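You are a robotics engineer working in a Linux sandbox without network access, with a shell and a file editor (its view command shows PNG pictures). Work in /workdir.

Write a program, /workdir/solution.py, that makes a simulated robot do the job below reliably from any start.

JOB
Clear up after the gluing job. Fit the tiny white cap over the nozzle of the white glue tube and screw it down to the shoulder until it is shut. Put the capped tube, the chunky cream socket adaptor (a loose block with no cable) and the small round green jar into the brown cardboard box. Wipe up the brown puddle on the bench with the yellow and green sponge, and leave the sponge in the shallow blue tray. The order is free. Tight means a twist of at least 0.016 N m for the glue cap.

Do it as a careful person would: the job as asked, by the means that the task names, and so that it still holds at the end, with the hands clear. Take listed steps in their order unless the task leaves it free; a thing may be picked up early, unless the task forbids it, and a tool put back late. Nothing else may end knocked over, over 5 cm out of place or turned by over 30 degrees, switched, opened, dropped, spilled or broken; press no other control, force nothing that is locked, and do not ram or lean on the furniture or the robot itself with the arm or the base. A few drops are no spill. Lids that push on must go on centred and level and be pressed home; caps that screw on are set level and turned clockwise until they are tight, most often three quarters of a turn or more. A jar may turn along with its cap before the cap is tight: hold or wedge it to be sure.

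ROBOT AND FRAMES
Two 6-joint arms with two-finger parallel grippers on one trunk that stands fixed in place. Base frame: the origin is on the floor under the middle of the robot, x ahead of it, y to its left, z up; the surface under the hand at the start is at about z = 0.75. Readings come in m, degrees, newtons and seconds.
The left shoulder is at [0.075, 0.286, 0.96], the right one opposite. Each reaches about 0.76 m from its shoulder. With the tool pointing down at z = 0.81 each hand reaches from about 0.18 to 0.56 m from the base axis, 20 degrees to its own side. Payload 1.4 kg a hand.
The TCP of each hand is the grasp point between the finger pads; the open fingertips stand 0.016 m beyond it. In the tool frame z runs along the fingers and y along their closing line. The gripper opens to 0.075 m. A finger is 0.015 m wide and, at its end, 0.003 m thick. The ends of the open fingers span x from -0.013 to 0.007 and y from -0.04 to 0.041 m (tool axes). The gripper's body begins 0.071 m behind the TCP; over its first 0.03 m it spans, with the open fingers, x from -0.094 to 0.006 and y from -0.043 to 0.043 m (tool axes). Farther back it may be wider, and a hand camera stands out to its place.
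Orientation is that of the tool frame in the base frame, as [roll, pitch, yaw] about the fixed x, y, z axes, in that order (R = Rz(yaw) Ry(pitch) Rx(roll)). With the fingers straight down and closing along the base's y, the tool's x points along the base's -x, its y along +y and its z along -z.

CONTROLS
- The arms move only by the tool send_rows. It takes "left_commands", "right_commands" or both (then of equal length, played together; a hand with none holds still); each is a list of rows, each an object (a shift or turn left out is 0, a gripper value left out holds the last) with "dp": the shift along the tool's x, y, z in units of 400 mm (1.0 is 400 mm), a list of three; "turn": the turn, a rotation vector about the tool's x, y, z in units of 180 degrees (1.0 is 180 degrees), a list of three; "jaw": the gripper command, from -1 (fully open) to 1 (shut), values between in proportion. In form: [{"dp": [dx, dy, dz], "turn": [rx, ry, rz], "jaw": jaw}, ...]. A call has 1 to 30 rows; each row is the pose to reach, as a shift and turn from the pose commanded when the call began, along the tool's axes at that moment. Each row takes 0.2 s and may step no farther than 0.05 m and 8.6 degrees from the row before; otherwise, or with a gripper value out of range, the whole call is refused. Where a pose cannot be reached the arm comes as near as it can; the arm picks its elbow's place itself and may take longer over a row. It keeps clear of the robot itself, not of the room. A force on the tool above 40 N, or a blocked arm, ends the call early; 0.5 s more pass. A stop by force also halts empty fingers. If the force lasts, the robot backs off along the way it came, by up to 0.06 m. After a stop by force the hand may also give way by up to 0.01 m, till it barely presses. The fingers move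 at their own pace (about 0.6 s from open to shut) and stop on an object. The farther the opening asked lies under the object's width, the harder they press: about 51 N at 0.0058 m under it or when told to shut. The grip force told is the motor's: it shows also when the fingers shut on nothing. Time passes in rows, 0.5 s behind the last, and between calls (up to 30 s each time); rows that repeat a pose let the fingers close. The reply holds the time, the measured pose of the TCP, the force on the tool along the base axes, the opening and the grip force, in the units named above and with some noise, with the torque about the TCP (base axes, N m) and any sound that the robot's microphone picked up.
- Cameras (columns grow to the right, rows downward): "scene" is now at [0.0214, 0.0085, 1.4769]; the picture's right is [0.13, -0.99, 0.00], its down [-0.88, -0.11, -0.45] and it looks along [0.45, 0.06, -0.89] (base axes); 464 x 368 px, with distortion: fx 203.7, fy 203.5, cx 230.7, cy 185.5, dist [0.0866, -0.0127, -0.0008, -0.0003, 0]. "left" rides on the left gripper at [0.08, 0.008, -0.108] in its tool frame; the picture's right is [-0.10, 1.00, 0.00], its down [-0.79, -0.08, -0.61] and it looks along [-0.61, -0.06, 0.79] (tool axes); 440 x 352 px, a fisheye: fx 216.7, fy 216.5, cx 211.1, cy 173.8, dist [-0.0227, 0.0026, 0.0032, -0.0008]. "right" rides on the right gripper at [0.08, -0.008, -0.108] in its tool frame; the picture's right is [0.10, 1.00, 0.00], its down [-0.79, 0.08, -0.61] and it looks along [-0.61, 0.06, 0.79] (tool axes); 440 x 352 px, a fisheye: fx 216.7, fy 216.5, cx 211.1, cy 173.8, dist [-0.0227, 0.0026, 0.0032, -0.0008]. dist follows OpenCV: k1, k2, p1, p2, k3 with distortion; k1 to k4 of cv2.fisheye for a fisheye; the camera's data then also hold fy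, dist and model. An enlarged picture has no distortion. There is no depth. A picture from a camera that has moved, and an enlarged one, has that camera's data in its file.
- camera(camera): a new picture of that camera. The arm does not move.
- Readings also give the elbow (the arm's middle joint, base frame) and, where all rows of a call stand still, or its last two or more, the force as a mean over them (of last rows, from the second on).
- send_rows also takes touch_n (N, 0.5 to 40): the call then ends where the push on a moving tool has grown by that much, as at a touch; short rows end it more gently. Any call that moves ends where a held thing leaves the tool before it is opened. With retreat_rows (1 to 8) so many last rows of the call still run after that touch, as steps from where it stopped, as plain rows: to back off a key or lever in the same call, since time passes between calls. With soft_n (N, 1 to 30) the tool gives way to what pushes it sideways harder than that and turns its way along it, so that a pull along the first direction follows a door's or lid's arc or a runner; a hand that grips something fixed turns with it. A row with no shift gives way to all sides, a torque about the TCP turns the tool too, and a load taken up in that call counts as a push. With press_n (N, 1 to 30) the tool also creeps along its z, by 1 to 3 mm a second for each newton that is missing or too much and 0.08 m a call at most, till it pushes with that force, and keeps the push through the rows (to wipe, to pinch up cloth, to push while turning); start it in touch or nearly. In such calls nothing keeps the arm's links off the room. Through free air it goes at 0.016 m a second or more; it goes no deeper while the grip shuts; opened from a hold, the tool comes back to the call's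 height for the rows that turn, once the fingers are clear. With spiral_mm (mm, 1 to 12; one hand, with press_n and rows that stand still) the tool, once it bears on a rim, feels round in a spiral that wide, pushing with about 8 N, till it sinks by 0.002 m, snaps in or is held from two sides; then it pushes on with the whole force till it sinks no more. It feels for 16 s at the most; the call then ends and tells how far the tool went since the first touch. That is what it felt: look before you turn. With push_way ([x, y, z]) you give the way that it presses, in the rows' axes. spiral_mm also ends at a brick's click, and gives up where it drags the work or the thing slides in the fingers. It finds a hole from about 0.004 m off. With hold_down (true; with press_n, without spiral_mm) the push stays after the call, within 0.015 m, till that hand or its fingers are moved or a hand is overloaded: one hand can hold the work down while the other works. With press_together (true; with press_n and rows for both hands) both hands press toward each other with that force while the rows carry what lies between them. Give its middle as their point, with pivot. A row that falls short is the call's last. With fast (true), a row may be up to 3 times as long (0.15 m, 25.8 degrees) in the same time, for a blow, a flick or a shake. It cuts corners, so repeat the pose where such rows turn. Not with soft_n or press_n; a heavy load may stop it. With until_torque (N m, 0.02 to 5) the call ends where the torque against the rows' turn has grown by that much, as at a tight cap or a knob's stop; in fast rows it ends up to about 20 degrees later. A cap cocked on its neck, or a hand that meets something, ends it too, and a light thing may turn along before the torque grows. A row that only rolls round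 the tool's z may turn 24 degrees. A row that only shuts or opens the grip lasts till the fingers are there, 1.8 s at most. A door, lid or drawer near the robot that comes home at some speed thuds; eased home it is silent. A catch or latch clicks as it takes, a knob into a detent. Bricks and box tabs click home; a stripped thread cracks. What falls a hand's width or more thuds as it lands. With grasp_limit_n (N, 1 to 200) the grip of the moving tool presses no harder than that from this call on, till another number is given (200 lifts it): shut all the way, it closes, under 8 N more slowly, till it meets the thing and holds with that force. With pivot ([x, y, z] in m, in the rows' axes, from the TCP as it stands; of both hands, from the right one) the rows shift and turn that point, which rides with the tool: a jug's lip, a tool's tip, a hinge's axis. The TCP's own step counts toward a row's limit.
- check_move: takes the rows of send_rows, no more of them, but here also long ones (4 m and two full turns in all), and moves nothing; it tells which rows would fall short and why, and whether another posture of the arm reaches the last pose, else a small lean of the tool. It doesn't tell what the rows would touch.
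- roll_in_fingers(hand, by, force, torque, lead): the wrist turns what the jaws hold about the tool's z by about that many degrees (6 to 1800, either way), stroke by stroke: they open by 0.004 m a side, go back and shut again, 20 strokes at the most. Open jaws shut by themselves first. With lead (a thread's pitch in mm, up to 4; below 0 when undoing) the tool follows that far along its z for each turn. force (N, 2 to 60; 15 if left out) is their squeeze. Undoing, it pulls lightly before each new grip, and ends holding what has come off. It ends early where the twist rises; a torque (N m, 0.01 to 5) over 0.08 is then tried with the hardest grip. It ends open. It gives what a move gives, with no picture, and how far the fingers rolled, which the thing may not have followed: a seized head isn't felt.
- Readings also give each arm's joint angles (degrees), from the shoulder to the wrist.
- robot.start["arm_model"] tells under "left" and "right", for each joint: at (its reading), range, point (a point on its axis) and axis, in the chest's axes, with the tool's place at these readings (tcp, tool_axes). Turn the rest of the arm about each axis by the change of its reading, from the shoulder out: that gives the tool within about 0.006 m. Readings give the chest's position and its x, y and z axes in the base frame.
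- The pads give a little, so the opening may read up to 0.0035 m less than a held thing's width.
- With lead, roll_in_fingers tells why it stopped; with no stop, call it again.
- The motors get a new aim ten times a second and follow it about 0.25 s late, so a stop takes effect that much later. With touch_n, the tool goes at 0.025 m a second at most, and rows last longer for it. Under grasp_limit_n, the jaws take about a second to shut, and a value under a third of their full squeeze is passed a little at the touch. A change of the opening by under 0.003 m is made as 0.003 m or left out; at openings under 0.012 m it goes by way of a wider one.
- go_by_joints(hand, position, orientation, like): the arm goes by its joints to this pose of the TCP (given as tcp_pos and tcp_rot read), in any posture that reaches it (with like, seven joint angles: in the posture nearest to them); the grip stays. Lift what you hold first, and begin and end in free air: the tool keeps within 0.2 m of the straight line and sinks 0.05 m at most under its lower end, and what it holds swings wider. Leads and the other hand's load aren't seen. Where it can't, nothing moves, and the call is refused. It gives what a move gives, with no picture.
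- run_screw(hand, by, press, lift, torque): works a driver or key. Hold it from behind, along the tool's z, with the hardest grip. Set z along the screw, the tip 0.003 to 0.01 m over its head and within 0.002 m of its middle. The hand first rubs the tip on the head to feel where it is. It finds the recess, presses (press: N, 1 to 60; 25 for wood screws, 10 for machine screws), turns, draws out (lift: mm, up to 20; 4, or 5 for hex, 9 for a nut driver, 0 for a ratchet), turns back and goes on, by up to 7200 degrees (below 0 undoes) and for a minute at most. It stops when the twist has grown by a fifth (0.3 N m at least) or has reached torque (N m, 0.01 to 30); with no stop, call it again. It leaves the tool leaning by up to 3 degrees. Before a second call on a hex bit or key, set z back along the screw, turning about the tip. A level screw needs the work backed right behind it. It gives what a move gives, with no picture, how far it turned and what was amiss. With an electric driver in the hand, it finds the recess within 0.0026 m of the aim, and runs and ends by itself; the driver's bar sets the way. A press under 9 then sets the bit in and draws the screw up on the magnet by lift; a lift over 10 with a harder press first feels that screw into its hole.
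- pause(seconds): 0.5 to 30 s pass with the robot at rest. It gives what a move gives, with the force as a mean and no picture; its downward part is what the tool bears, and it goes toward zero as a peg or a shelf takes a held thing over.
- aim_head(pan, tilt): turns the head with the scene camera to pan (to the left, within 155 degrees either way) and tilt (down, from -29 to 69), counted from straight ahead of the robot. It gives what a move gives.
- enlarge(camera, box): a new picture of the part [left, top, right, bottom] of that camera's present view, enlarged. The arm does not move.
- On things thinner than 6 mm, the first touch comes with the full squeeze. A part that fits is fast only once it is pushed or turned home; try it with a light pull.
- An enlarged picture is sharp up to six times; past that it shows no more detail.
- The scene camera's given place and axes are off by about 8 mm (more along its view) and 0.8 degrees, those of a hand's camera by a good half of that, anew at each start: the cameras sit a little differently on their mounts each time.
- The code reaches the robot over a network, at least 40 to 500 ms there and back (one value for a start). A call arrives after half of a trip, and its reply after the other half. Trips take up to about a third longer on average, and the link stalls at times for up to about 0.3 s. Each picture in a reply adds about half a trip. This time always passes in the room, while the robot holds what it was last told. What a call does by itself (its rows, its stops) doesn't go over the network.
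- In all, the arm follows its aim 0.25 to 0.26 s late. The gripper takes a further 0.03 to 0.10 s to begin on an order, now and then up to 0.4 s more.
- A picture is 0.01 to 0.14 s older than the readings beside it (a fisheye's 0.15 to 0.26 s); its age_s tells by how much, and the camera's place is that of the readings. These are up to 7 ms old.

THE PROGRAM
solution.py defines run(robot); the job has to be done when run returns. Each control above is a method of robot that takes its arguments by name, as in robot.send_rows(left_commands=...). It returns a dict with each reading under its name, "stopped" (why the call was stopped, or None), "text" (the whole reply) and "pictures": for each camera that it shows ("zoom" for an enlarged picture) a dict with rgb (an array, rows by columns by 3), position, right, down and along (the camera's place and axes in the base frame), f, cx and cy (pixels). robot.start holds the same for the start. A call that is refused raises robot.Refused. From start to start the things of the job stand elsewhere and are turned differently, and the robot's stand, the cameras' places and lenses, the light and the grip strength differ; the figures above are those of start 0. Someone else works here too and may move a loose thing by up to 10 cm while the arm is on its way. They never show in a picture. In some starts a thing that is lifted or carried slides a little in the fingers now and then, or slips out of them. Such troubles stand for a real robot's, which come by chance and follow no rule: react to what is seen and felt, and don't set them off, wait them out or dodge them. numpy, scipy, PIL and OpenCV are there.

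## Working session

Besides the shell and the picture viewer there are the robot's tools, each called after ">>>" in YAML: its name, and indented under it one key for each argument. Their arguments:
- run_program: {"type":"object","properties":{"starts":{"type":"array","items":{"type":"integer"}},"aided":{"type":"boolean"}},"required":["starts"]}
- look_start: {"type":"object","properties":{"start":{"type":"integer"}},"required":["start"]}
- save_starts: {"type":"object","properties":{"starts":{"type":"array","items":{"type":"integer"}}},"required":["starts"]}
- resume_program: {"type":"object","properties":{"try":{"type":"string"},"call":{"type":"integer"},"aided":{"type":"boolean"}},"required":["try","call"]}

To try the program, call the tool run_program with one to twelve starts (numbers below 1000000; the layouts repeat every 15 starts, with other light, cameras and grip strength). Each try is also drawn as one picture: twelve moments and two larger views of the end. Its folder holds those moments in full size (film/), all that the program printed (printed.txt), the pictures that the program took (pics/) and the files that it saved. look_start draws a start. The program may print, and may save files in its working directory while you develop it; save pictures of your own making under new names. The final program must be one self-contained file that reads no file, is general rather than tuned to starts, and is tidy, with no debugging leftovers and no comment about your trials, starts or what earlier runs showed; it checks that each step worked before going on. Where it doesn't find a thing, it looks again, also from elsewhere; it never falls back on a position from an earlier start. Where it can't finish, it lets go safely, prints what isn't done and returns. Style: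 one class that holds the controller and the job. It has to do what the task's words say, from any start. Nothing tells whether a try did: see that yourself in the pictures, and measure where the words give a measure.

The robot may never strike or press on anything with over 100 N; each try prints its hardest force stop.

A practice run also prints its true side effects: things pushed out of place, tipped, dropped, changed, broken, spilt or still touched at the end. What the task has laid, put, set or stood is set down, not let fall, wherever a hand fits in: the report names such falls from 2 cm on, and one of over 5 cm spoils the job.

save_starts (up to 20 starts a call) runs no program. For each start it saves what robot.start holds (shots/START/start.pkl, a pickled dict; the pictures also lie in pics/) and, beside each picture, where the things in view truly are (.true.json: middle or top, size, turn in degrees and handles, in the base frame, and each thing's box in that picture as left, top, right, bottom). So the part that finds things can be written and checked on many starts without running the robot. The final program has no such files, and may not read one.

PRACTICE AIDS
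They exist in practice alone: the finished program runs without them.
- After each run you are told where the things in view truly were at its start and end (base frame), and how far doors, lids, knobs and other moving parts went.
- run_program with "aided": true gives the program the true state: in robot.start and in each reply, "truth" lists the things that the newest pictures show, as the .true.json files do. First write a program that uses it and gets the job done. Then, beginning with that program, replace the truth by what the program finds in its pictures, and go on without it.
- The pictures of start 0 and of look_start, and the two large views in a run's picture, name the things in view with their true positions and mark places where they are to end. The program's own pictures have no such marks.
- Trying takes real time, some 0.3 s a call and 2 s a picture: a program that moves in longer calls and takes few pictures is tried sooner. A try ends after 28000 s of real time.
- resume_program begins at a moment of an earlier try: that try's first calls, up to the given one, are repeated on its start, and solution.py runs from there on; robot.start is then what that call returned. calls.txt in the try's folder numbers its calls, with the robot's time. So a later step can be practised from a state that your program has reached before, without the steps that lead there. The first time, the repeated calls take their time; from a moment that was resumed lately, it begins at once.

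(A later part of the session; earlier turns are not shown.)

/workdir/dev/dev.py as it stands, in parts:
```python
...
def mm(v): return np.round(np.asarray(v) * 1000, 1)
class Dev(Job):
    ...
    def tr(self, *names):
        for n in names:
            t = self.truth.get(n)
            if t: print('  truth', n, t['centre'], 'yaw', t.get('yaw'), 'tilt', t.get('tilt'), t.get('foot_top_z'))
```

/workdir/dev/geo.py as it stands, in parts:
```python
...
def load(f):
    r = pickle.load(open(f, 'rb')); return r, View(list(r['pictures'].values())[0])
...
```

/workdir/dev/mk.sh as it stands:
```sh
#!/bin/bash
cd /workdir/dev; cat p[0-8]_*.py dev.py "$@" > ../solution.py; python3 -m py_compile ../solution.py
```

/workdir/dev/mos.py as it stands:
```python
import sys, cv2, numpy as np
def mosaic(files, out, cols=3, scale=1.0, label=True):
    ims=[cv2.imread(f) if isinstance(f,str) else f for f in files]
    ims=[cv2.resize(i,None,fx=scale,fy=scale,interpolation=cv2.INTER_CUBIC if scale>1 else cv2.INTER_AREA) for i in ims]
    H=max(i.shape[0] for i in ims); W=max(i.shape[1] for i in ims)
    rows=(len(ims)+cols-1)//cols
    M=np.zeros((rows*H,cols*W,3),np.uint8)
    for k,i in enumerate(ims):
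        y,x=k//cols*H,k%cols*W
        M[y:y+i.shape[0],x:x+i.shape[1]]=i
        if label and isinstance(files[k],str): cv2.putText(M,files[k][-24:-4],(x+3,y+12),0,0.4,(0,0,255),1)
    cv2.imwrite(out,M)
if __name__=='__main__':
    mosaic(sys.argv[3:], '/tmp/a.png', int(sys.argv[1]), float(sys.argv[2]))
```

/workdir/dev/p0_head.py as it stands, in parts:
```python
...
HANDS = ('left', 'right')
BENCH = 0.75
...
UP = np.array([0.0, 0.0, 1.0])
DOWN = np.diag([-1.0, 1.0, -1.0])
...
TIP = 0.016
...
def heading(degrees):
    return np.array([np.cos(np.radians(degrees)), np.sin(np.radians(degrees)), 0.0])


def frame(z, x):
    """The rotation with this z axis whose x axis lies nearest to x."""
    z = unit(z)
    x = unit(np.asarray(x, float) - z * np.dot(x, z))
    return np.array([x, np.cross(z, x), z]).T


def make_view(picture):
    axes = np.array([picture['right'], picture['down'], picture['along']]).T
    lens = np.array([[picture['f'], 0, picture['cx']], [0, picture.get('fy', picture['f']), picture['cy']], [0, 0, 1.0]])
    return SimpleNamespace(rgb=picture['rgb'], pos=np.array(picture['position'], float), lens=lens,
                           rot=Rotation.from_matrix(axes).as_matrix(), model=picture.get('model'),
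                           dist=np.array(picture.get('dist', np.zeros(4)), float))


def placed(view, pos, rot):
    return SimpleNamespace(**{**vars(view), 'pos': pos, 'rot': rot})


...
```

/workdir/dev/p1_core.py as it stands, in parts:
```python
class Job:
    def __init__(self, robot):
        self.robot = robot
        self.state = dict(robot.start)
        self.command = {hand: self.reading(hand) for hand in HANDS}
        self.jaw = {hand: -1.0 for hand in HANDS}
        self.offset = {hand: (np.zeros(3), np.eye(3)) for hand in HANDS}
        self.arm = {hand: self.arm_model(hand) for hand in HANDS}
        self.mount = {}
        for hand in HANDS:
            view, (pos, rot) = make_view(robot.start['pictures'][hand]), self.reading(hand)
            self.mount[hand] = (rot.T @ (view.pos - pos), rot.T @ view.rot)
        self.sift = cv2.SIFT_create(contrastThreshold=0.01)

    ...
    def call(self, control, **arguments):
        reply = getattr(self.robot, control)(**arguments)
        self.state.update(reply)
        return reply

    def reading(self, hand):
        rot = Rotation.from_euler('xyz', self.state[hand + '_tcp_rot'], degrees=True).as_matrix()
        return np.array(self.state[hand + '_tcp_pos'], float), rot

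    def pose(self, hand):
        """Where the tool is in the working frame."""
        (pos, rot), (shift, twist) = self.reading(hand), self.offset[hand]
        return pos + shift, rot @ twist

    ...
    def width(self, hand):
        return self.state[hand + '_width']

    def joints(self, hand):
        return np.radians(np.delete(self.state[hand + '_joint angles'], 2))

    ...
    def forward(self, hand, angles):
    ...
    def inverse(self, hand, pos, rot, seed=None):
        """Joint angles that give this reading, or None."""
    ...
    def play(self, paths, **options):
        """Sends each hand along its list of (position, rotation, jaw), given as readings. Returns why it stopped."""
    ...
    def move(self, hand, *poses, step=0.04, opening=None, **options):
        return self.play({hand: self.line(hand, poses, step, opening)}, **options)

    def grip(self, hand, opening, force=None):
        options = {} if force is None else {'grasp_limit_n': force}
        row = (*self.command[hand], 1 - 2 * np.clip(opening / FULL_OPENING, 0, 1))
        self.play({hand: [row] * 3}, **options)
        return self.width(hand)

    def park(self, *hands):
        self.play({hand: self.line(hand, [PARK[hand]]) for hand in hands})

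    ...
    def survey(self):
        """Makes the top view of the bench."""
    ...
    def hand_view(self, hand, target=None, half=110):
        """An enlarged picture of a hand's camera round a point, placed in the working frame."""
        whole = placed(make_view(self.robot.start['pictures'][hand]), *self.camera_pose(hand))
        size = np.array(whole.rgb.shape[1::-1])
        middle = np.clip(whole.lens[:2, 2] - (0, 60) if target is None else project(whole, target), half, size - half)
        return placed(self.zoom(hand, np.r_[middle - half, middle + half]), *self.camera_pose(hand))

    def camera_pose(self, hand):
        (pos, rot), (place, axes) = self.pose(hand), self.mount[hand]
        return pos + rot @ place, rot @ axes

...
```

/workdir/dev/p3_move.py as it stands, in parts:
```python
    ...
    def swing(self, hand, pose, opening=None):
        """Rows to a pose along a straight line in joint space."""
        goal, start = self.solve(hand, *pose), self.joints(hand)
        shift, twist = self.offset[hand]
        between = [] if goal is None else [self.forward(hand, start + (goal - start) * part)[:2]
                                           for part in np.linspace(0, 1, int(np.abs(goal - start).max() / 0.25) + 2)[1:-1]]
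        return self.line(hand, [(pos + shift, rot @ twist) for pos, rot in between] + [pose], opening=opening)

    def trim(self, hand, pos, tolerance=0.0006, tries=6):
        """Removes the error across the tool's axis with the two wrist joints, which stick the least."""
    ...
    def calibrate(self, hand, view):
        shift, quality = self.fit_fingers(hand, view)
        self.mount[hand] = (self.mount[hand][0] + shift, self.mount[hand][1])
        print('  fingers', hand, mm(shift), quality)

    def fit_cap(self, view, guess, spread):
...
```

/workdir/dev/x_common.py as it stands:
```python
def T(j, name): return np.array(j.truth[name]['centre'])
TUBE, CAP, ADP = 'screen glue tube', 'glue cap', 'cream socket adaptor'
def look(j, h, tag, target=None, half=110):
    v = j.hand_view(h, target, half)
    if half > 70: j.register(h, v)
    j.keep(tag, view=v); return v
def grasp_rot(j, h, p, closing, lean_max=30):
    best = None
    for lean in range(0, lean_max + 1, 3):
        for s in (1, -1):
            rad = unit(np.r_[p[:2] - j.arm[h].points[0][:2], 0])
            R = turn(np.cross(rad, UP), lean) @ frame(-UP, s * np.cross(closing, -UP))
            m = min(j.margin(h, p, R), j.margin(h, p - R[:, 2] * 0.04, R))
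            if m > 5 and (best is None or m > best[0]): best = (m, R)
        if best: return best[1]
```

View /tmp/a.png

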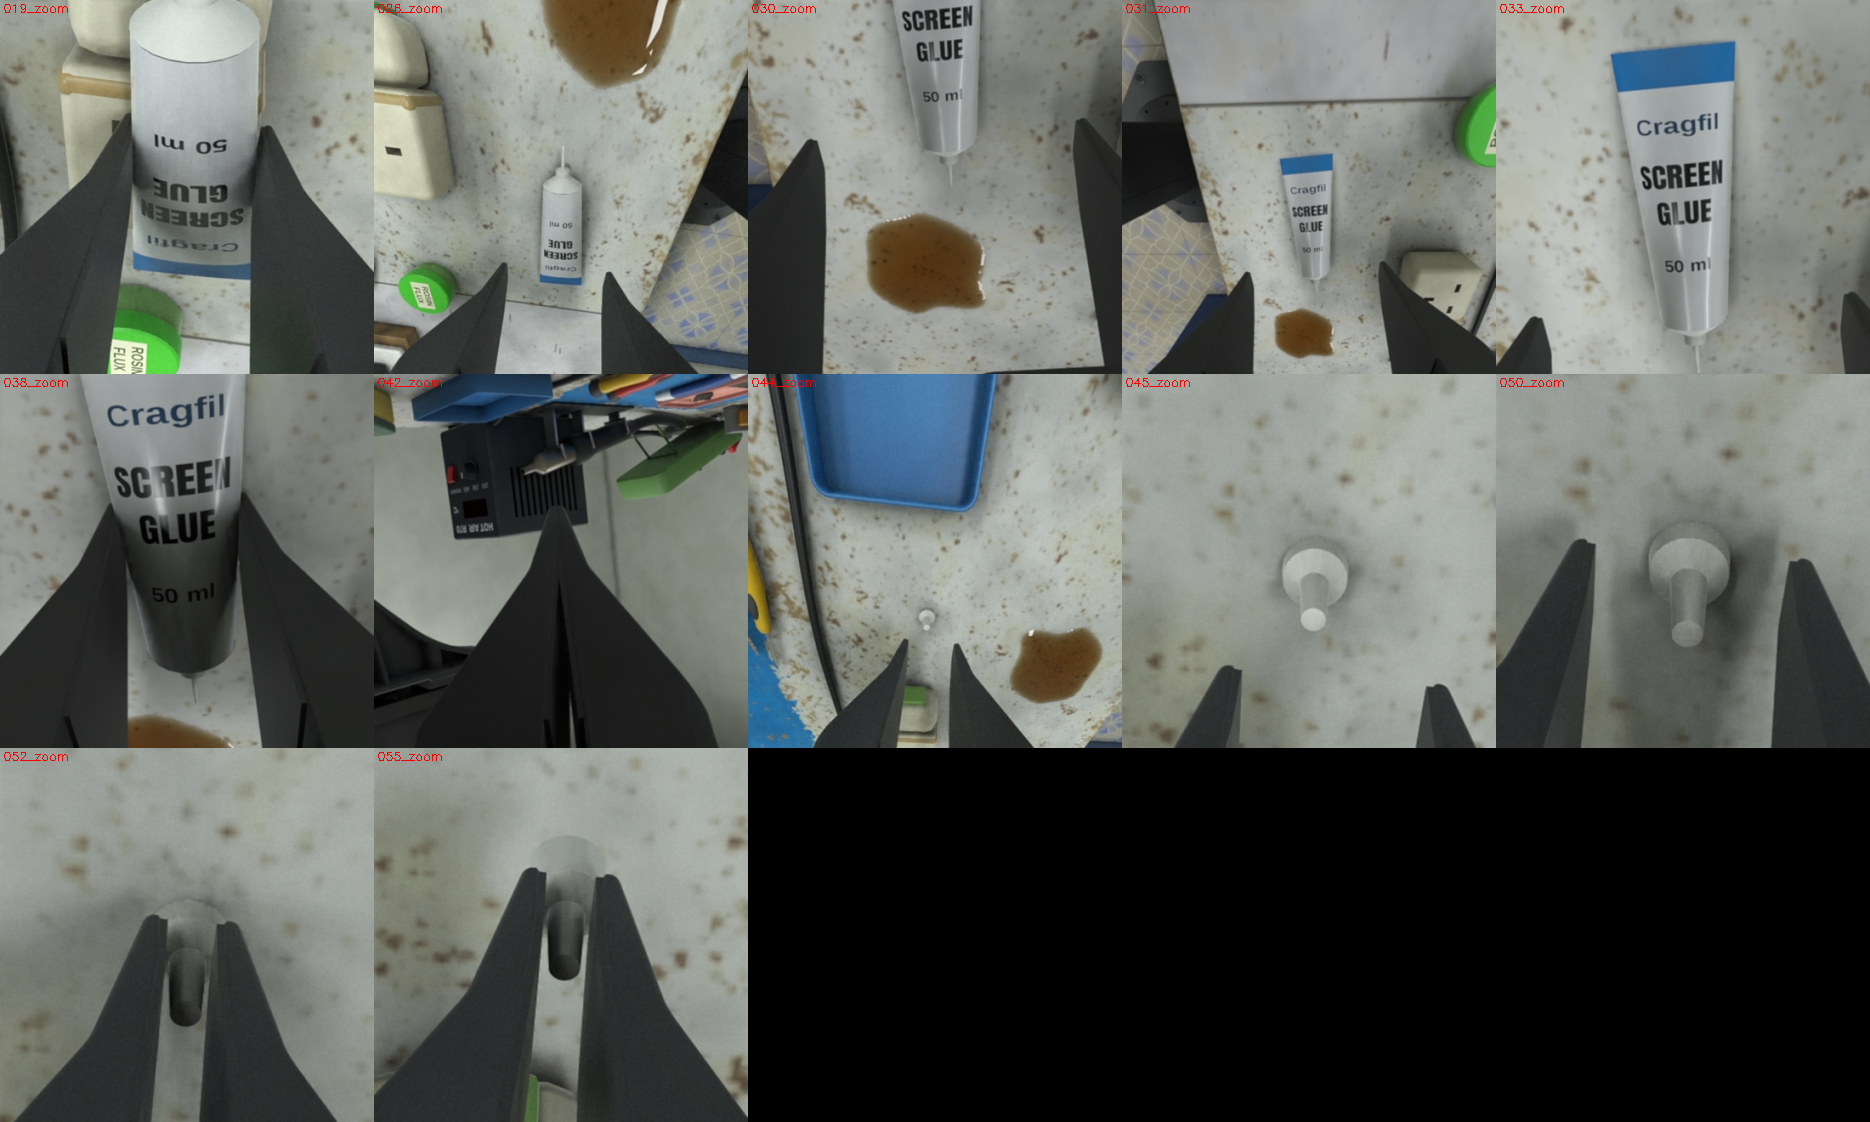

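```bash
cd /workdir/dev; cat >> p3_move.py <<'EOF'

    def nudge(self, hand, shift, step=0.01, **options):
        """Shifts the commanded pose, so that the lag of the joints carries over."""
        origin, axes = self.command[hand]
        count = int(np.linalg.norm(shift) / step) + 1
        return self.play({hand: [(origin + shift * part / count, axes, self.jaw[hand]) for part in range(1, count + 1)]},
                         **options)

    def approach(self, hand, pos, rot, way=None, tolerance=0.0008):
        """Comes to a pose in stages along one way, so that friction holds the joints back equally each time."""
        way = rot[:, 2] if way is None else way
        self.move(hand, (pos - way * 0.018, rot), step=0.02)
        self.nudge(hand, pos - way * 0.007 - self.pose(hand)[0])
        for _ in range(4):
            error = pos - self.pose(hand)[0]
            if error @ way < 0.0012:
                break
            self.nudge(hand, error if error @ way > 0.004 else way * (error @ way))
        return self.trim(hand, pos, tolerance)
EOF
cat >> dev.py <<'EOF'
    def checkpoint(self, **extra):
        d = {k: v for k, v in self.__dict__.items() if k not in ('robot', 'sift')}
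        pickle.dump((d, extra), open('cp%03d.pkl' % self.count, 'wb')); print('checkpoint', self.count)
    @classmethod
    def resume(cls, robot, path):
        self = cls.__new__(cls); d, extra = pickle.load(open(path, 'rb'))
        self.__dict__.update(d); self.robot = robot; self.sift = cv2.SIFT_create(contrastThreshold=0.01)
        return self, SimpleNamespace(**extra)
EOF
python3 - <<'EOF'
s=open('p1_core.py').read()
s=s.replace("""        self.mount = {}
        for hand in HANDS:
            view, (pos, rot) = make_view(robot.start['pictures'][hand]), self.reading(hand)
""","""        self.eye = {hand: make_view(robot.start['pictures'][hand]) for hand in HANDS}
        self.mount = {}
        for hand, view in self.eye.items():
            pos, rot = self.reading(hand)
""").replace("placed(make_view(self.robot.start['pictures'][hand]), *self.camera_pose(hand))","placed(self.eye[hand], *self.camera_pose(hand))")
open('p1_core.py','w').write(s)
EOF
cat > e5.py <<'EOF'
def run(robot):
    j = Dev(robot)
    j.park('left', 'right'); j.survey()
    c = T(j, ADP)
    j.play({'right': j.swing('right', (c + [-0.10, -0.06, 0.12], DOWN))})
    v = j.hand_view('right', j.pose('right')[0], 75); j.calibrate('right', v)
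    v = look(j, 'right', 'r')
    cap = T(j, CAP) * [1, 1, 0] + [0, 0, BENCH]
    v = look(j, 'right', 'rcap', cap, 37)
    cm, q = j.fit_cap(v, cap, 0.007); off = cm - cap; print('cap', mm(cm), q, mm(off))
    tube = T(j, TUBE) + off
    g = np.array([tube[0], tube[1] - 0.005, 0.791 + TIP + 0.001])
    R = grasp_rot(j, 'right', g, np.array([1., 0, 0]))
    j.play({'right': j.swing('right', (g - R[:, 2] * 0.05, R), opening=0.055)})
    look(j, 'right', 'r')
    print(mm(j.approach('right', g, R)))
    j.grip('right', 0, 10); look(j, 'right', 'rg', g, 70); j.tr(TUBE, ADP)
    j.move('right', (g + [0, 0, 0.025], R))
    spot = np.array([c[0] - 0.105, c[1] + 0.06, g[2]])
    j.move('right', (spot + [0, 0, 0.025], R), (spot - [0, 0, 0.043], R), step=0.015)
    j.grip('right', 0.055); j.move('right', (spot + [0, 0, 0.04], R)); look(j, 'right', 'r'); j.tr(TUBE, ADP)
    j.play({'right': j.swing('right', (np.array([0.36, -0.28, 0.9]), DOWN))})
    j.checkpoint(off=off, cm=cm)
    j.verbose = False
    for k, (along, force) in enumerate(((0.012, 15), (0.012, 15), (0.02, 10), (0.0, 10), (0.012, 25), (0.02, 25))):
        tube = T(j, TUBE) + off; n = -heading(j.truth[TUBE]['yaw']); n = n * np.sign(-n[1])
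        g = tube + n * along; g[2] = BENCH + TIP + 0.0015
        R = frame(-UP, -n)
        j.play({'left': j.swing('left', (g + [0, 0, 0.07], R), opening=0.075)})
        if k == 0: v = j.hand_view('left', j.pose('left')[0], 75); j.calibrate('left', v); look(j, 'left', 'l')
        print('approach', mm(j.approach('left', g, R)))
        w = j.grip('left', 0, force); print(along, force, w, j.state['left_gripper_force'])
        print(j.move('left', (g + [0, 0, 0.05], R), step=0.02), j.width('left'), mm(j.pose('left')[0]))
        look(j, 'left', 'lg', g, 70); j.tr(TUBE)
        if j.width('left') > 0.02:
            j.move('left', (g - [0, 0, 0.003], R), step=0.02)
        j.grip('left', 0.06); j.move('left', (g + [0, 0, 0.05], R)); j.call('camera', camera='left'); j.tr(TUBE)
EOF
./mk.sh x_common.py e5.py
```

```text
(no output)
```

>>> run_program:
  starts: [0]
  aided: true

```text
start 0: the program ran to its end; ended at 132 s after 102 calls; force stops 0; side effects: sponge was laid on the spill, not wiped over it; picture: runs/007_start0/film.png
truly, at the start (base frame, m): screen glue tube middle [0.5, -0.058, 0.796], turned 89.0 degrees; box for repaired phones middle [0.429, 0.378, 0.78], turned 37.0 degrees; cream socket adaptor middle [0.5, -0.064, 0.769], turned 90.0 degrees; flux jar middle [0.52, 0.07, 0.762], turned 90.0 degrees; sponge middle [0.402, -0.338, 0.766]; parts tray top [0.52, -0.29, 0.751], turned 88.0 degrees; green flux lid middle [0.52, 0.07, 0.771], turned 90.0 degrees; parts tray middle [0.52, -0.29, 0.759], turned 90.0 degrees; yellow screwdriver middle [0.613, -0.178, 0.756], turned 87.0 degrees; hot air heat knob middle [0.569, -0.402, 0.808], turned to -0.0 degrees (shut -120.0, open 120.0); hot air station flex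 middle [0.613, -0.032, 0.757]; red screwdriver middle [0.636, -0.188, 0.756], turned 98.0 degrees; hot air station plug middle [0.61, 0.2, 0.783], turned 90.0 degrees; hot air switch middle [0.574, -0.445, 0.807], turned to 12.0 degrees (shut 12.0, open -12.0)
truly, at the end (base frame, m): screen glue tube middle [0.396, -0.005, 0.758], turned 103.0 degrees; box for repaired phones middle [0.429, 0.378, 0.78], turned 37.0 degrees; cream socket adaptor middle [0.51, -0.064, 0.769], turned 91.0 degrees; flux jar middle [0.52, 0.07, 0.762], turned 90.0 degrees; sponge middle [0.402, -0.338, 0.766]; parts tray top [0.52, -0.29, 0.751], turned 88.0 degrees; green flux lid middle [0.52, 0.07, 0.771], turned 90.0 degrees; hot air station flex middle [0.613, -0.032, 0.757]; parts tray middle [0.52, -0.29, 0.759], turned 90.0 degrees; grey phone battery middle [0.645, 0.05, 0.753], turned 172.0 degrees; yellow screwdriver middle [0.613, -0.178, 0.756], turned 87.0 degrees; red screwdriver middle [0.636, -0.188, 0.756], turned 98.0 degrees; hot air station plug middle [0.61, 0.2, 0.783], turned 90.0 degrees; blue phone battery middle [0.705, 0.025, 0.753], turned -160.0 degrees; hot air station middle [0.645, -0.416, 0.817], turned -90.0 degrees; hot air handpiece middle [0.684, -0.338, 0.795], turned -180.0 degrees
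truly, parts that move: hot air heat knob turns from -120 (shut) to 120 (open) degrees: -0 at the start, -0 to -0 on the way, -0 at the end; hot air switch turns from 12 (shut) to -12 (open) degrees: 12 at the start, 12 to 12 on the way, 12 at the end
_n': 10}
  truth screen glue tube [0.499, -0.059, 0.796] yaw 92.0 tilt 82 [0.777, 0.816]
  truth cream socket adaptor [0.51, -0.064, 0.769] yaw 91.0 tilt 0 [0.75, 0.788]
#24 27s send_rows r at [495.1 -68.6 825. ] err [-1.5 -1.5 -8. ] F [-3.3, -2.5, -1.7] w 0.0318 12.8  
#25 31s send_rows r at [394.8  -2.5 771. ] err [-0.2  1.5  6. ] F [2.0, -0.3, 1.0] w 0.0318 13.6  
#26 32s send_rows r at [395.   -2.8 770.9] err [0.  1.2 5.9] F [-1.0, -0.7, 0.7] w 0.0549 0.1  
#27 34s send_rows r at [393.   -5.  840.9] err [-2.  -1.  -7.1] F [1.5, 1.6, -1.1] w 0.0549 0.2  
  reg right 169 [ 2.  -6.5 -2.2] [ 0.23  2.68 -3.31]
  truth screen glue tube [0.4, 0.005, 0.758] yaw 93.0 tilt 82 [0.739, 0.778]
  truth cream socket adaptor [0.51, -0.064, 0.769] yaw 91.0 tilt 0 [0.75, 0.788]
#29 37s send_rows r at [ 361.8 -279.6  898.6] err [ 1.8  0.4 -1.4] F [4.0, 0.3, 0.6] w 0.0549 0.1  
checkpoint 29
  fingers left [-0.  -3.  -1.9] 0.7835869789123535
  reg left 165 [ 2.4  5.1 -3.7] [2.23 3.07 0.44]
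approach [ 0.5 -0.3  1.4]
0.012 15 0.0317 13.2
None 0.0317 [394.9  -9.3 809.9]
  truth screen glue tube [0.397, 0.003, 0.803] yaw 94.0 tilt 83 [0.783, 0.822]
  truth screen glue tube [0.399, 0.001, 0.758] yaw 97.0 tilt 82 [0.739, 0.778]
approach [-0.   0.3 -0.6]
0.012 15 0.0315 8.7
None 0.0315 [394.3 -13.  807.3]
  truth screen glue tube [0.396, 0.0, 0.799] yaw 92.0 tilt 83 [0.78, 0.818]
  truth screen glue tube [0.4, -0.003, 0.758] yaw 98.0 tilt 82 [0.739, 0.778]
approach [-0.3 -0.2  0.3]
0.02 10 0.0299 11.4
None 0.0298 [395.9 -23.4 805.5]
  truth screen glue tube [0.396, -0.001, 0.797] yaw 86.0 tilt 84 [0.778, 0.815]
  truth screen glue tube [0.4, -0.004, 0.758] yaw 98.0 tilt 82 [0.739, 0.778]
approach [ 0.  -0.6  1.2]
0.0 10 0.033 12.9
None 0.033 [394.4  -5.5 808.2]
  truth screen glue tube [0.398, -0.004, 0.8] yaw 95.0 tilt 83 [0.781, 0.819]
  truth screen glue tube [0.401, -0.007, 0.758] yaw 100.0 tilt 82 [0.739, 0.778]
approach [-0.1 -0.5 -0.3]
0.012 25 0.031 23.6
None 0.031 [398.2 -21.4 805.6]
  truth screen glue tube [0.399, -0.007, 0.797] yaw 96.0 tilt 83 [0.778, 0.816]
  truth screen glue tube [0.402, -0.01, 0.758] yaw 101.0 tilt 82 [0.739, 0.778]
approach [ 0.4 -0.3  0.2]
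0.02 25 0.0299 22.5
stopped in row 3 (left hand): the held thing left the tool; the commanded pose is now the measured one 0.0 [402.3 -34.  809.3]
  truth screen glue tube [0.396, -0.005, 0.758] yaw 103.0 tilt 82 [0.739, 0.778]
  truth screen glue tube [0.396, -0.005, 0.758] yaw 103.0 tilt 82 [0.739, 0.778]
```

```bash
cd /workdir/runs/007_start0; sed -n 7,21p printed.txt | cut -c1-160; cd pics;  python3 /workdir/dev/mos.py 5 0.8 $(ls *zoom.png | tail -n +7 | head -n 2) $(ls *zoom.png | tail -n 6)
```

```text
#11 14s send_rows r at [494.1 -72.9 861.1] err [ 2.1 -3.3  3.4] F [-7.7, -5.2, -0.7] w 0.055 0.1  
  reg right 430 [-0.2 -5.1 -1.2] [-0.18  2.66 -3.19]
#13 16s send_rows r at [492.4 -70.6 818.6] err [-2.5 -2.6 -7.3] F [8.8, 5.3, -1.3] w 0.055 0.0  
#14 17s send_rows r at [499.6 -65.9 826.5] err [ 1.2 -1.   4.2] F [-5.2, -5.0, -1.0] w 0.055 0.1  
#15 18s send_rows r at [498.  -66.1 810.7] err [2.6 0.  6.9] F [5.6, 3.8, 2.2] w 0.055 0.1  
#16 19s send_rows r at [498.4 -66.3 808. ] err [ 2.8 -0.3  6.6] F [-2.9, -1.0, 1.5] w 0.055 0.2  
#17 20s send_rows r at [497.9 -66.5 807.7] err [4.1 0.3 6.4] F [-0.8, -0.1, 1.8] w 0.055 0.1  
#18 21s send_rows r at [494.6 -68.  805.6] err [ 2.1 -0.5  4.4] F [-6.6, -4.1, 0.4] w 0.055 0.1  
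#19 22s send_rows r at [496.  -67.3 805. ] err [ 1.3 -0.8  3.7] F [-0.7, -0.7, 0.1] w 0.055 0.0  
#20 23s send_rows r at [495.8 -67.1 805. ] err [ 0.3 -0.9  3.6] F [-3.8, -2.5, 0.0] w 0.055 0.0  
#21 24s send_rows r at [496.3 -66.9 804.8] err [-0.2 -0.8  3.3] F [-1.8, -2.0, 1.0] w 0.055 0.2  
[ 0.3 -0.2  3.2]
#22 26s send_rows r at [495.7 -67.6 805.5] err [-0.8 -1.5  4. ] F [-4.4, -3.8, 0.7] w 0.0318 12.6  {'grasp_limit_n': 10}
  truth screen glue tube [0.499, -0.059, 0.796] yaw 92.0 tilt 82 [0.777, 0.816]
  truth cream socket adaptor [0.51, -0.064, 0.769] yaw 91.0 tilt 0 [0.75, 0.788]
```

View /tmp/a.png

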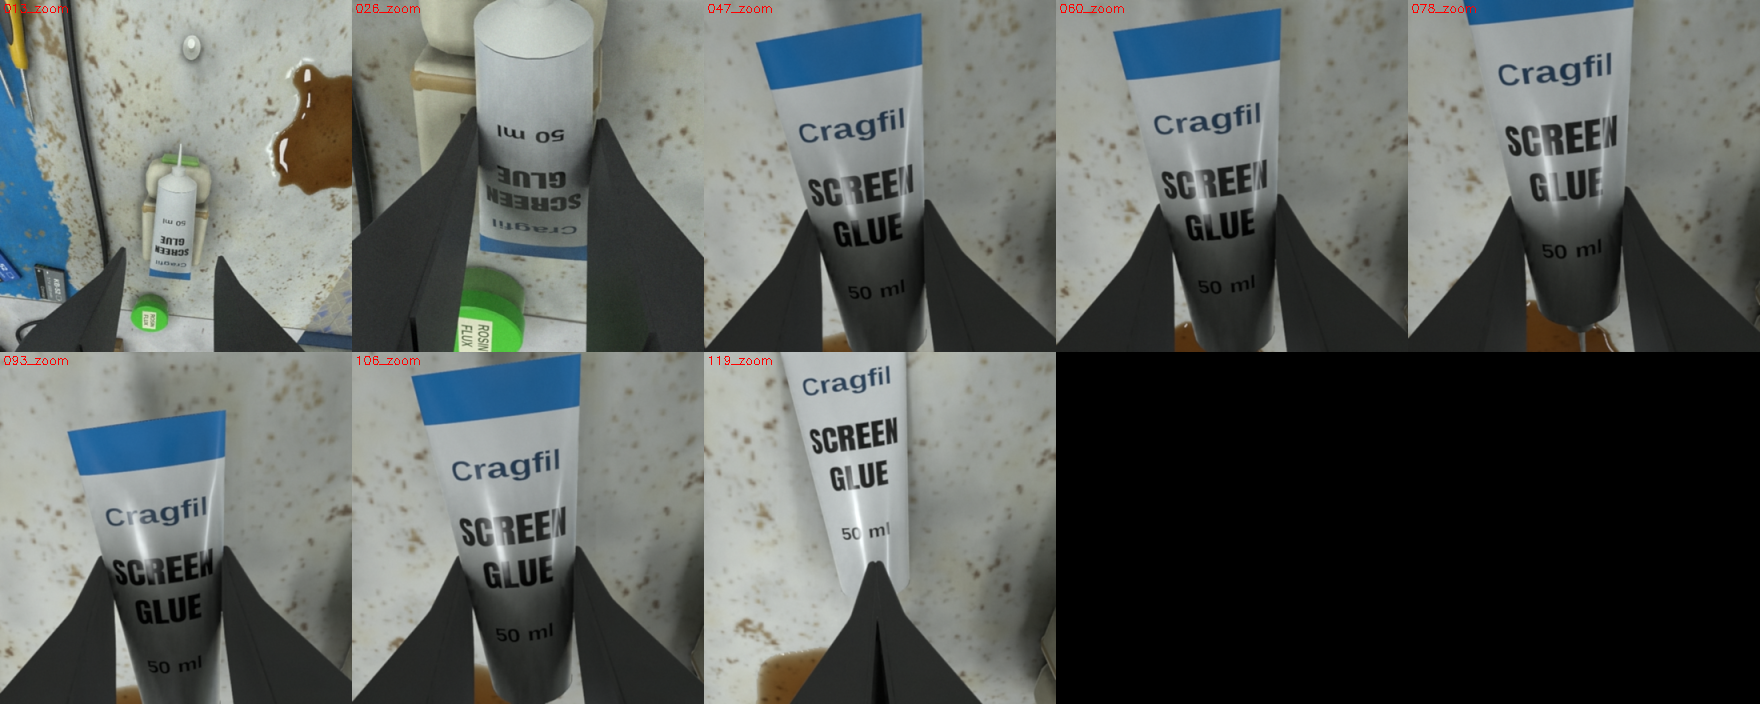

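```bash
cd /workdir/dev; cat > e6.py <<'EOF'
def run(robot):
    j = Dev(robot); j.verbose = False
    rng = np.random.default_rng(1); log = []
    for pl, pr in (([0.36, 0.2, 0.9], [0.45, -0.2, 0.86]), ([0.46, 0.3, 0.87], [0.33, -0.25, 0.87])):
        j.play({'left': j.swing('left', (np.array(pl), DOWN)), 'right': j.swing('right', (np.array(pr), DOWN))})
        q0 = {h: j.inverse(h, *j.command[h], j.joints(h)) for h in HANDS}
        q = dict(q0); sg = {h: np.ones(6) for h in HANDS}
        for k in range(48):
            paths = {}; n = (1, 3, 6)[k // 16]
            for h in HANDS:
                if k % 4 == 0:
                    sg[h] = np.where(np.abs(q[h] - q0[h]) > 0.03, -np.sign(q[h] - q0[h]), rng.choice([-1, 1], 6)); d = np.full(6, 2.5)
                else: d = rng.uniform(0.2, 1.8, 6)
                nq = q[h] + np.radians(sg[h] * d * [0.6, 1, 1, 1, 0.8, 1])
                m = max(n, 2 if k % 4 == 0 else 1)
                paths[h] = [(*j.forward(h, q[h] + (nq - q[h]) * i / m)[:2], -1.0) for i in range(1, m + 1)]; q[h] = nq
            st = j.play(paths)
            if st or 'reach' in j.state['text']: print(k, j.state['text'][-300:])
            for h in HANDS: log.append((h, k, n, q[h], j.inverse(h, *j.reading(h), j.joints(h)), sg[h], j.joints(h)))
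    pickle.dump(log, open('lag.pkl', 'wb'))
EOF
./mk.sh x_common.py e6.py
```

```text
(no output)
```

>>> run_program:
  starts: [0,1,2]

```text
start 0: the program ran to its end; ended at 140 s after 98 calls; force stops 0; side effects: sponge was laid on the spill, not wiped over it; picture: runs/008_start0/film.png
truly, at the start (base frame, m): screen glue tube middle [0.5, -0.058, 0.796], turned 89.0 degrees; box for repaired phones middle [0.429, 0.378, 0.78], turned 37.0 degrees; cream socket adaptor middle [0.5, -0.064, 0.769], turned 90.0 degrees; flux jar middle [0.52, 0.07, 0.762], turned 90.0 degrees; sponge middle [0.402, -0.338, 0.766]; parts tray top [0.52, -0.29, 0.751], turned 88.0 degrees; green flux lid middle [0.52, 0.07, 0.771], turned 90.0 degrees; parts tray middle [0.52, -0.29, 0.759], turned 90.0 degrees; yellow screwdriver middle [0.613, -0.178, 0.756], turned 87.0 degrees; hot air heat knob middle [0.569, -0.402, 0.808], turned to -0.0 degrees (shut -120.0, open 120.0); hot air station flex middle [0.613, -0.032, 0.757]; red screwdriver middle [0.636, -0.188, 0.756], turned 98.0 degrees; hot air station plug middle [0.61, 0.2, 0.783], turned 90.0 degrees; hot air switch middle [0.574, -0.445, 0.807], turned to 12.0 degrees (shut 12.0, open -12.0)
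truly, at the end (base frame, m): screen glue tube middle [0.5, -0.058, 0.796], turned 89.0 degrees; box for repaired phones middle [0.429, 0.378, 0.78], turned 37.0 degrees; cream socket adaptor middle [0.5, -0.064, 0.769], turned 90.0 degrees; flux jar middle [0.52, 0.07, 0.762], turned 90.0 degrees; sponge middle [0.402, -0.338, 0.766]; parts tray top [0.52, -0.29, 0.751], turned 88.0 degrees; charging hub plug middle [0.61, 0.297, 0.783], turned 90.0 degrees; hot air station plug middle [0.61, 0.2, 0.783], turned 90.0 degrees; black phone charger middle [0.61, 0.394, 0.792], turned 90.0 degrees; glue cap middle [0.5, -0.17, 0.76], turned 90.0 degrees; green flux lid middle [0.52, 0.07, 0.771], turned 90.0 degrees; parts tray middle [0.52, -0.29, 0.759], turned 90.0 degrees; soldering station plug middle [0.61, 0.491, 0.783], turned 90.0 degrees; hot air heat knob middle [0.569, -0.402, 0.808], turned to -0.0 degrees (shut -120.0, open 120.0); grey phone battery middle [0.645, 0.05, 0.753], turned 172.0 degrees; yellow screwdriver middle [0.613, -0.178, 0.756], turned 87.0 degrees
truly, parts that move: hot air heat knob turns from -120 (shut) to 120 (open) degrees: -0 at the start, -0 to -0 on the way, -0 at the end; hot air switch turns from 12 (shut) to -12 (open) degrees: 12 at the start, 12 to 12 on the way, 12 at the end

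start 1: the program ran to its end; ended at 149 s after 98 calls; force stops 0; side effects: sponge was laid on the spill, not wiped over it; picture: runs/008_start1/film.png
truly, at the start (base frame, m): screen glue tube middle [0.5, -0.108, 0.796], turned 89.0 degrees; box for repaired phones middle [0.427, 0.289, 0.78], turned 19.0 degrees; cream socket adaptor middle [0.5, -0.114, 0.769], turned 90.0 degrees; flux jar middle [0.52, 0.02, 0.762], turned 90.0 degrees; sponge middle [0.352, -0.317, 0.766]; parts tray top [0.42, -0.443, 0.751], turned 147.0 degrees; parts tray middle [0.42, -0.443, 0.759], turned 149.0 degrees; green flux lid middle [0.52, 0.02, 0.771], turned 90.0 degrees; hot air heat knob middle [0.569, -0.452, 0.808], turned to -0.0 degrees (shut -120.0, open 120.0); yellow screwdriver middle [0.613, -0.228, 0.756], turned 87.0 degrees; hot air station plug middle [0.61, 0.15, 0.783], turned 90.0 degrees; red screwdriver middle [0.636, -0.238, 0.756], turned 98.0 degrees; hot air station middle [0.645, -0.466, 0.817], turned -90.0 degrees; hot air station flex middle [0.613, -0.082, 0.757]; charging hub plug middle [0.61, 0.247, 0.783], turned 90.0 degrees
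truly, at the end (base frame, m): screen glue tube middle [0.5, -0.108, 0.796], turned 89.0 degrees; box for repaired phones middle [0.427, 0.289, 0.78], turned 19.0 degrees; cream socket adaptor middle [0.5, -0.114, 0.769], turned 90.0 degrees; flux jar middle [0.52, 0.02, 0.762], turned 90.0 degrees; sponge middle [0.352, -0.317, 0.766]; parts tray top [0.42, -0.443, 0.751], turned 147.0 degrees; charging hub plug middle [0.61, 0.247, 0.783], turned 90.0 degrees; black phone charger middle [0.61, 0.344, 0.792], turned 90.0 degrees; hot air station plug middle [0.61, 0.15, 0.783], turned 90.0 degrees; glue cap middle [0.5, -0.22, 0.76], turned 90.0 degrees; soldering station plug middle [0.61, 0.441, 0.783], turned 90.0 degrees; parts tray middle [0.42, -0.443, 0.759], turned 149.0 degrees; green flux lid middle [0.52, 0.02, 0.771], turned 90.0 degrees; soldering station flex middle [0.669, 0.493, 0.766]; yellow screwdriver middle [0.613, -0.228, 0.756], turned 87.0 degrees; hot air heat knob middle [0.569, -0.452, 0.808], turned to -0.0 degrees (shut -120.0, open 120.0)
truly, parts that move: hot air heat knob turns from -120 (shut) to 120 (open) degrees: -0 at the start, -0 to -0 on the way, -0 at the end

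start 2: the program ran to its end; ended at 130 s after 98 calls; force stops 0; side effects: sponge was laid on the spill, not wiped over it; picture: runs/008_start2/film.png
truly, at the start (base frame, m): screen glue tube middle [0.5, -0.058, 0.796], turned 89.0 degrees; box for repaired phones middle [0.44, 0.312, 0.78], turned 7.0 degrees; cream socket adaptor middle [0.5, -0.064, 0.769], turned 90.0 degrees; flux jar middle [0.52, 0.07, 0.762], turned 90.0 degrees; sponge middle [0.408, -0.319, 0.766]; parts tray top [0.52, -0.29, 0.751], turned 88.0 degrees; green flux lid middle [0.52, 0.07, 0.771], turned 90.0 degrees; parts tray middle [0.52, -0.29, 0.759], turned 90.0 degrees; yellow screwdriver middle [0.613, -0.178, 0.756], turned 87.0 degrees; hot air heat knob middle [0.569, -0.402, 0.808], turned to -0.0 degrees (shut -120.0, open 120.0); hot air station flex middle [0.613, -0.032, 0.757]; red screwdriver middle [0.636, -0.188, 0.756], turned 98.0 degrees; hot air station plug middle [0.61, 0.2, 0.783], turned 90.0 degrees; grey phone battery middle [0.645, 0.05, 0.753], turned 172.0 degrees
truly, at the end (base frame, m): screen glue tube middle [0.5, -0.058, 0.796], turned 89.0 degrees; box for repaired phones middle [0.407, 0.26, 0.78], turned 5.0 degrees; cream socket adaptor middle [0.5, -0.064, 0.769], turned 90.0 degrees; flux jar middle [0.52, 0.07, 0.762], turned 90.0 degrees; sponge middle [0.408, -0.319, 0.766]; parts tray top [0.52, -0.29, 0.751], turned 88.0 degrees; charging hub plug middle [0.61, 0.297, 0.783], turned 90.0 degrees; hot air station plug middle [0.61, 0.2, 0.783], turned 90.0 degrees; black phone charger middle [0.61, 0.394, 0.792], turned 90.0 degrees; glue cap middle [0.5, -0.17, 0.76], turned 90.0 degrees; green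 flux lid middle [0.52, 0.07, 0.771], turned 90.0 degrees; parts tray middle [0.52, -0.29, 0.759], turned 90.0 degrees; soldering station plug middle [0.61, 0.491, 0.783], turned 90.0 degrees; hot air heat knob middle [0.569, -0.402, 0.808], turned to -0.0 degrees (shut -120.0, open 120.0); grey phone battery middle [0.645, 0.05, 0.753], turned 172.0 degrees; yellow screwdriver middle [0.613, -0.178, 0.756], turned 87.0 degrees
truly, parts that move: hot air heat knob turns from -120 (shut) to 120 (open) degrees: -0 at the start, -0 to -0 on the way, -0 at the end
```

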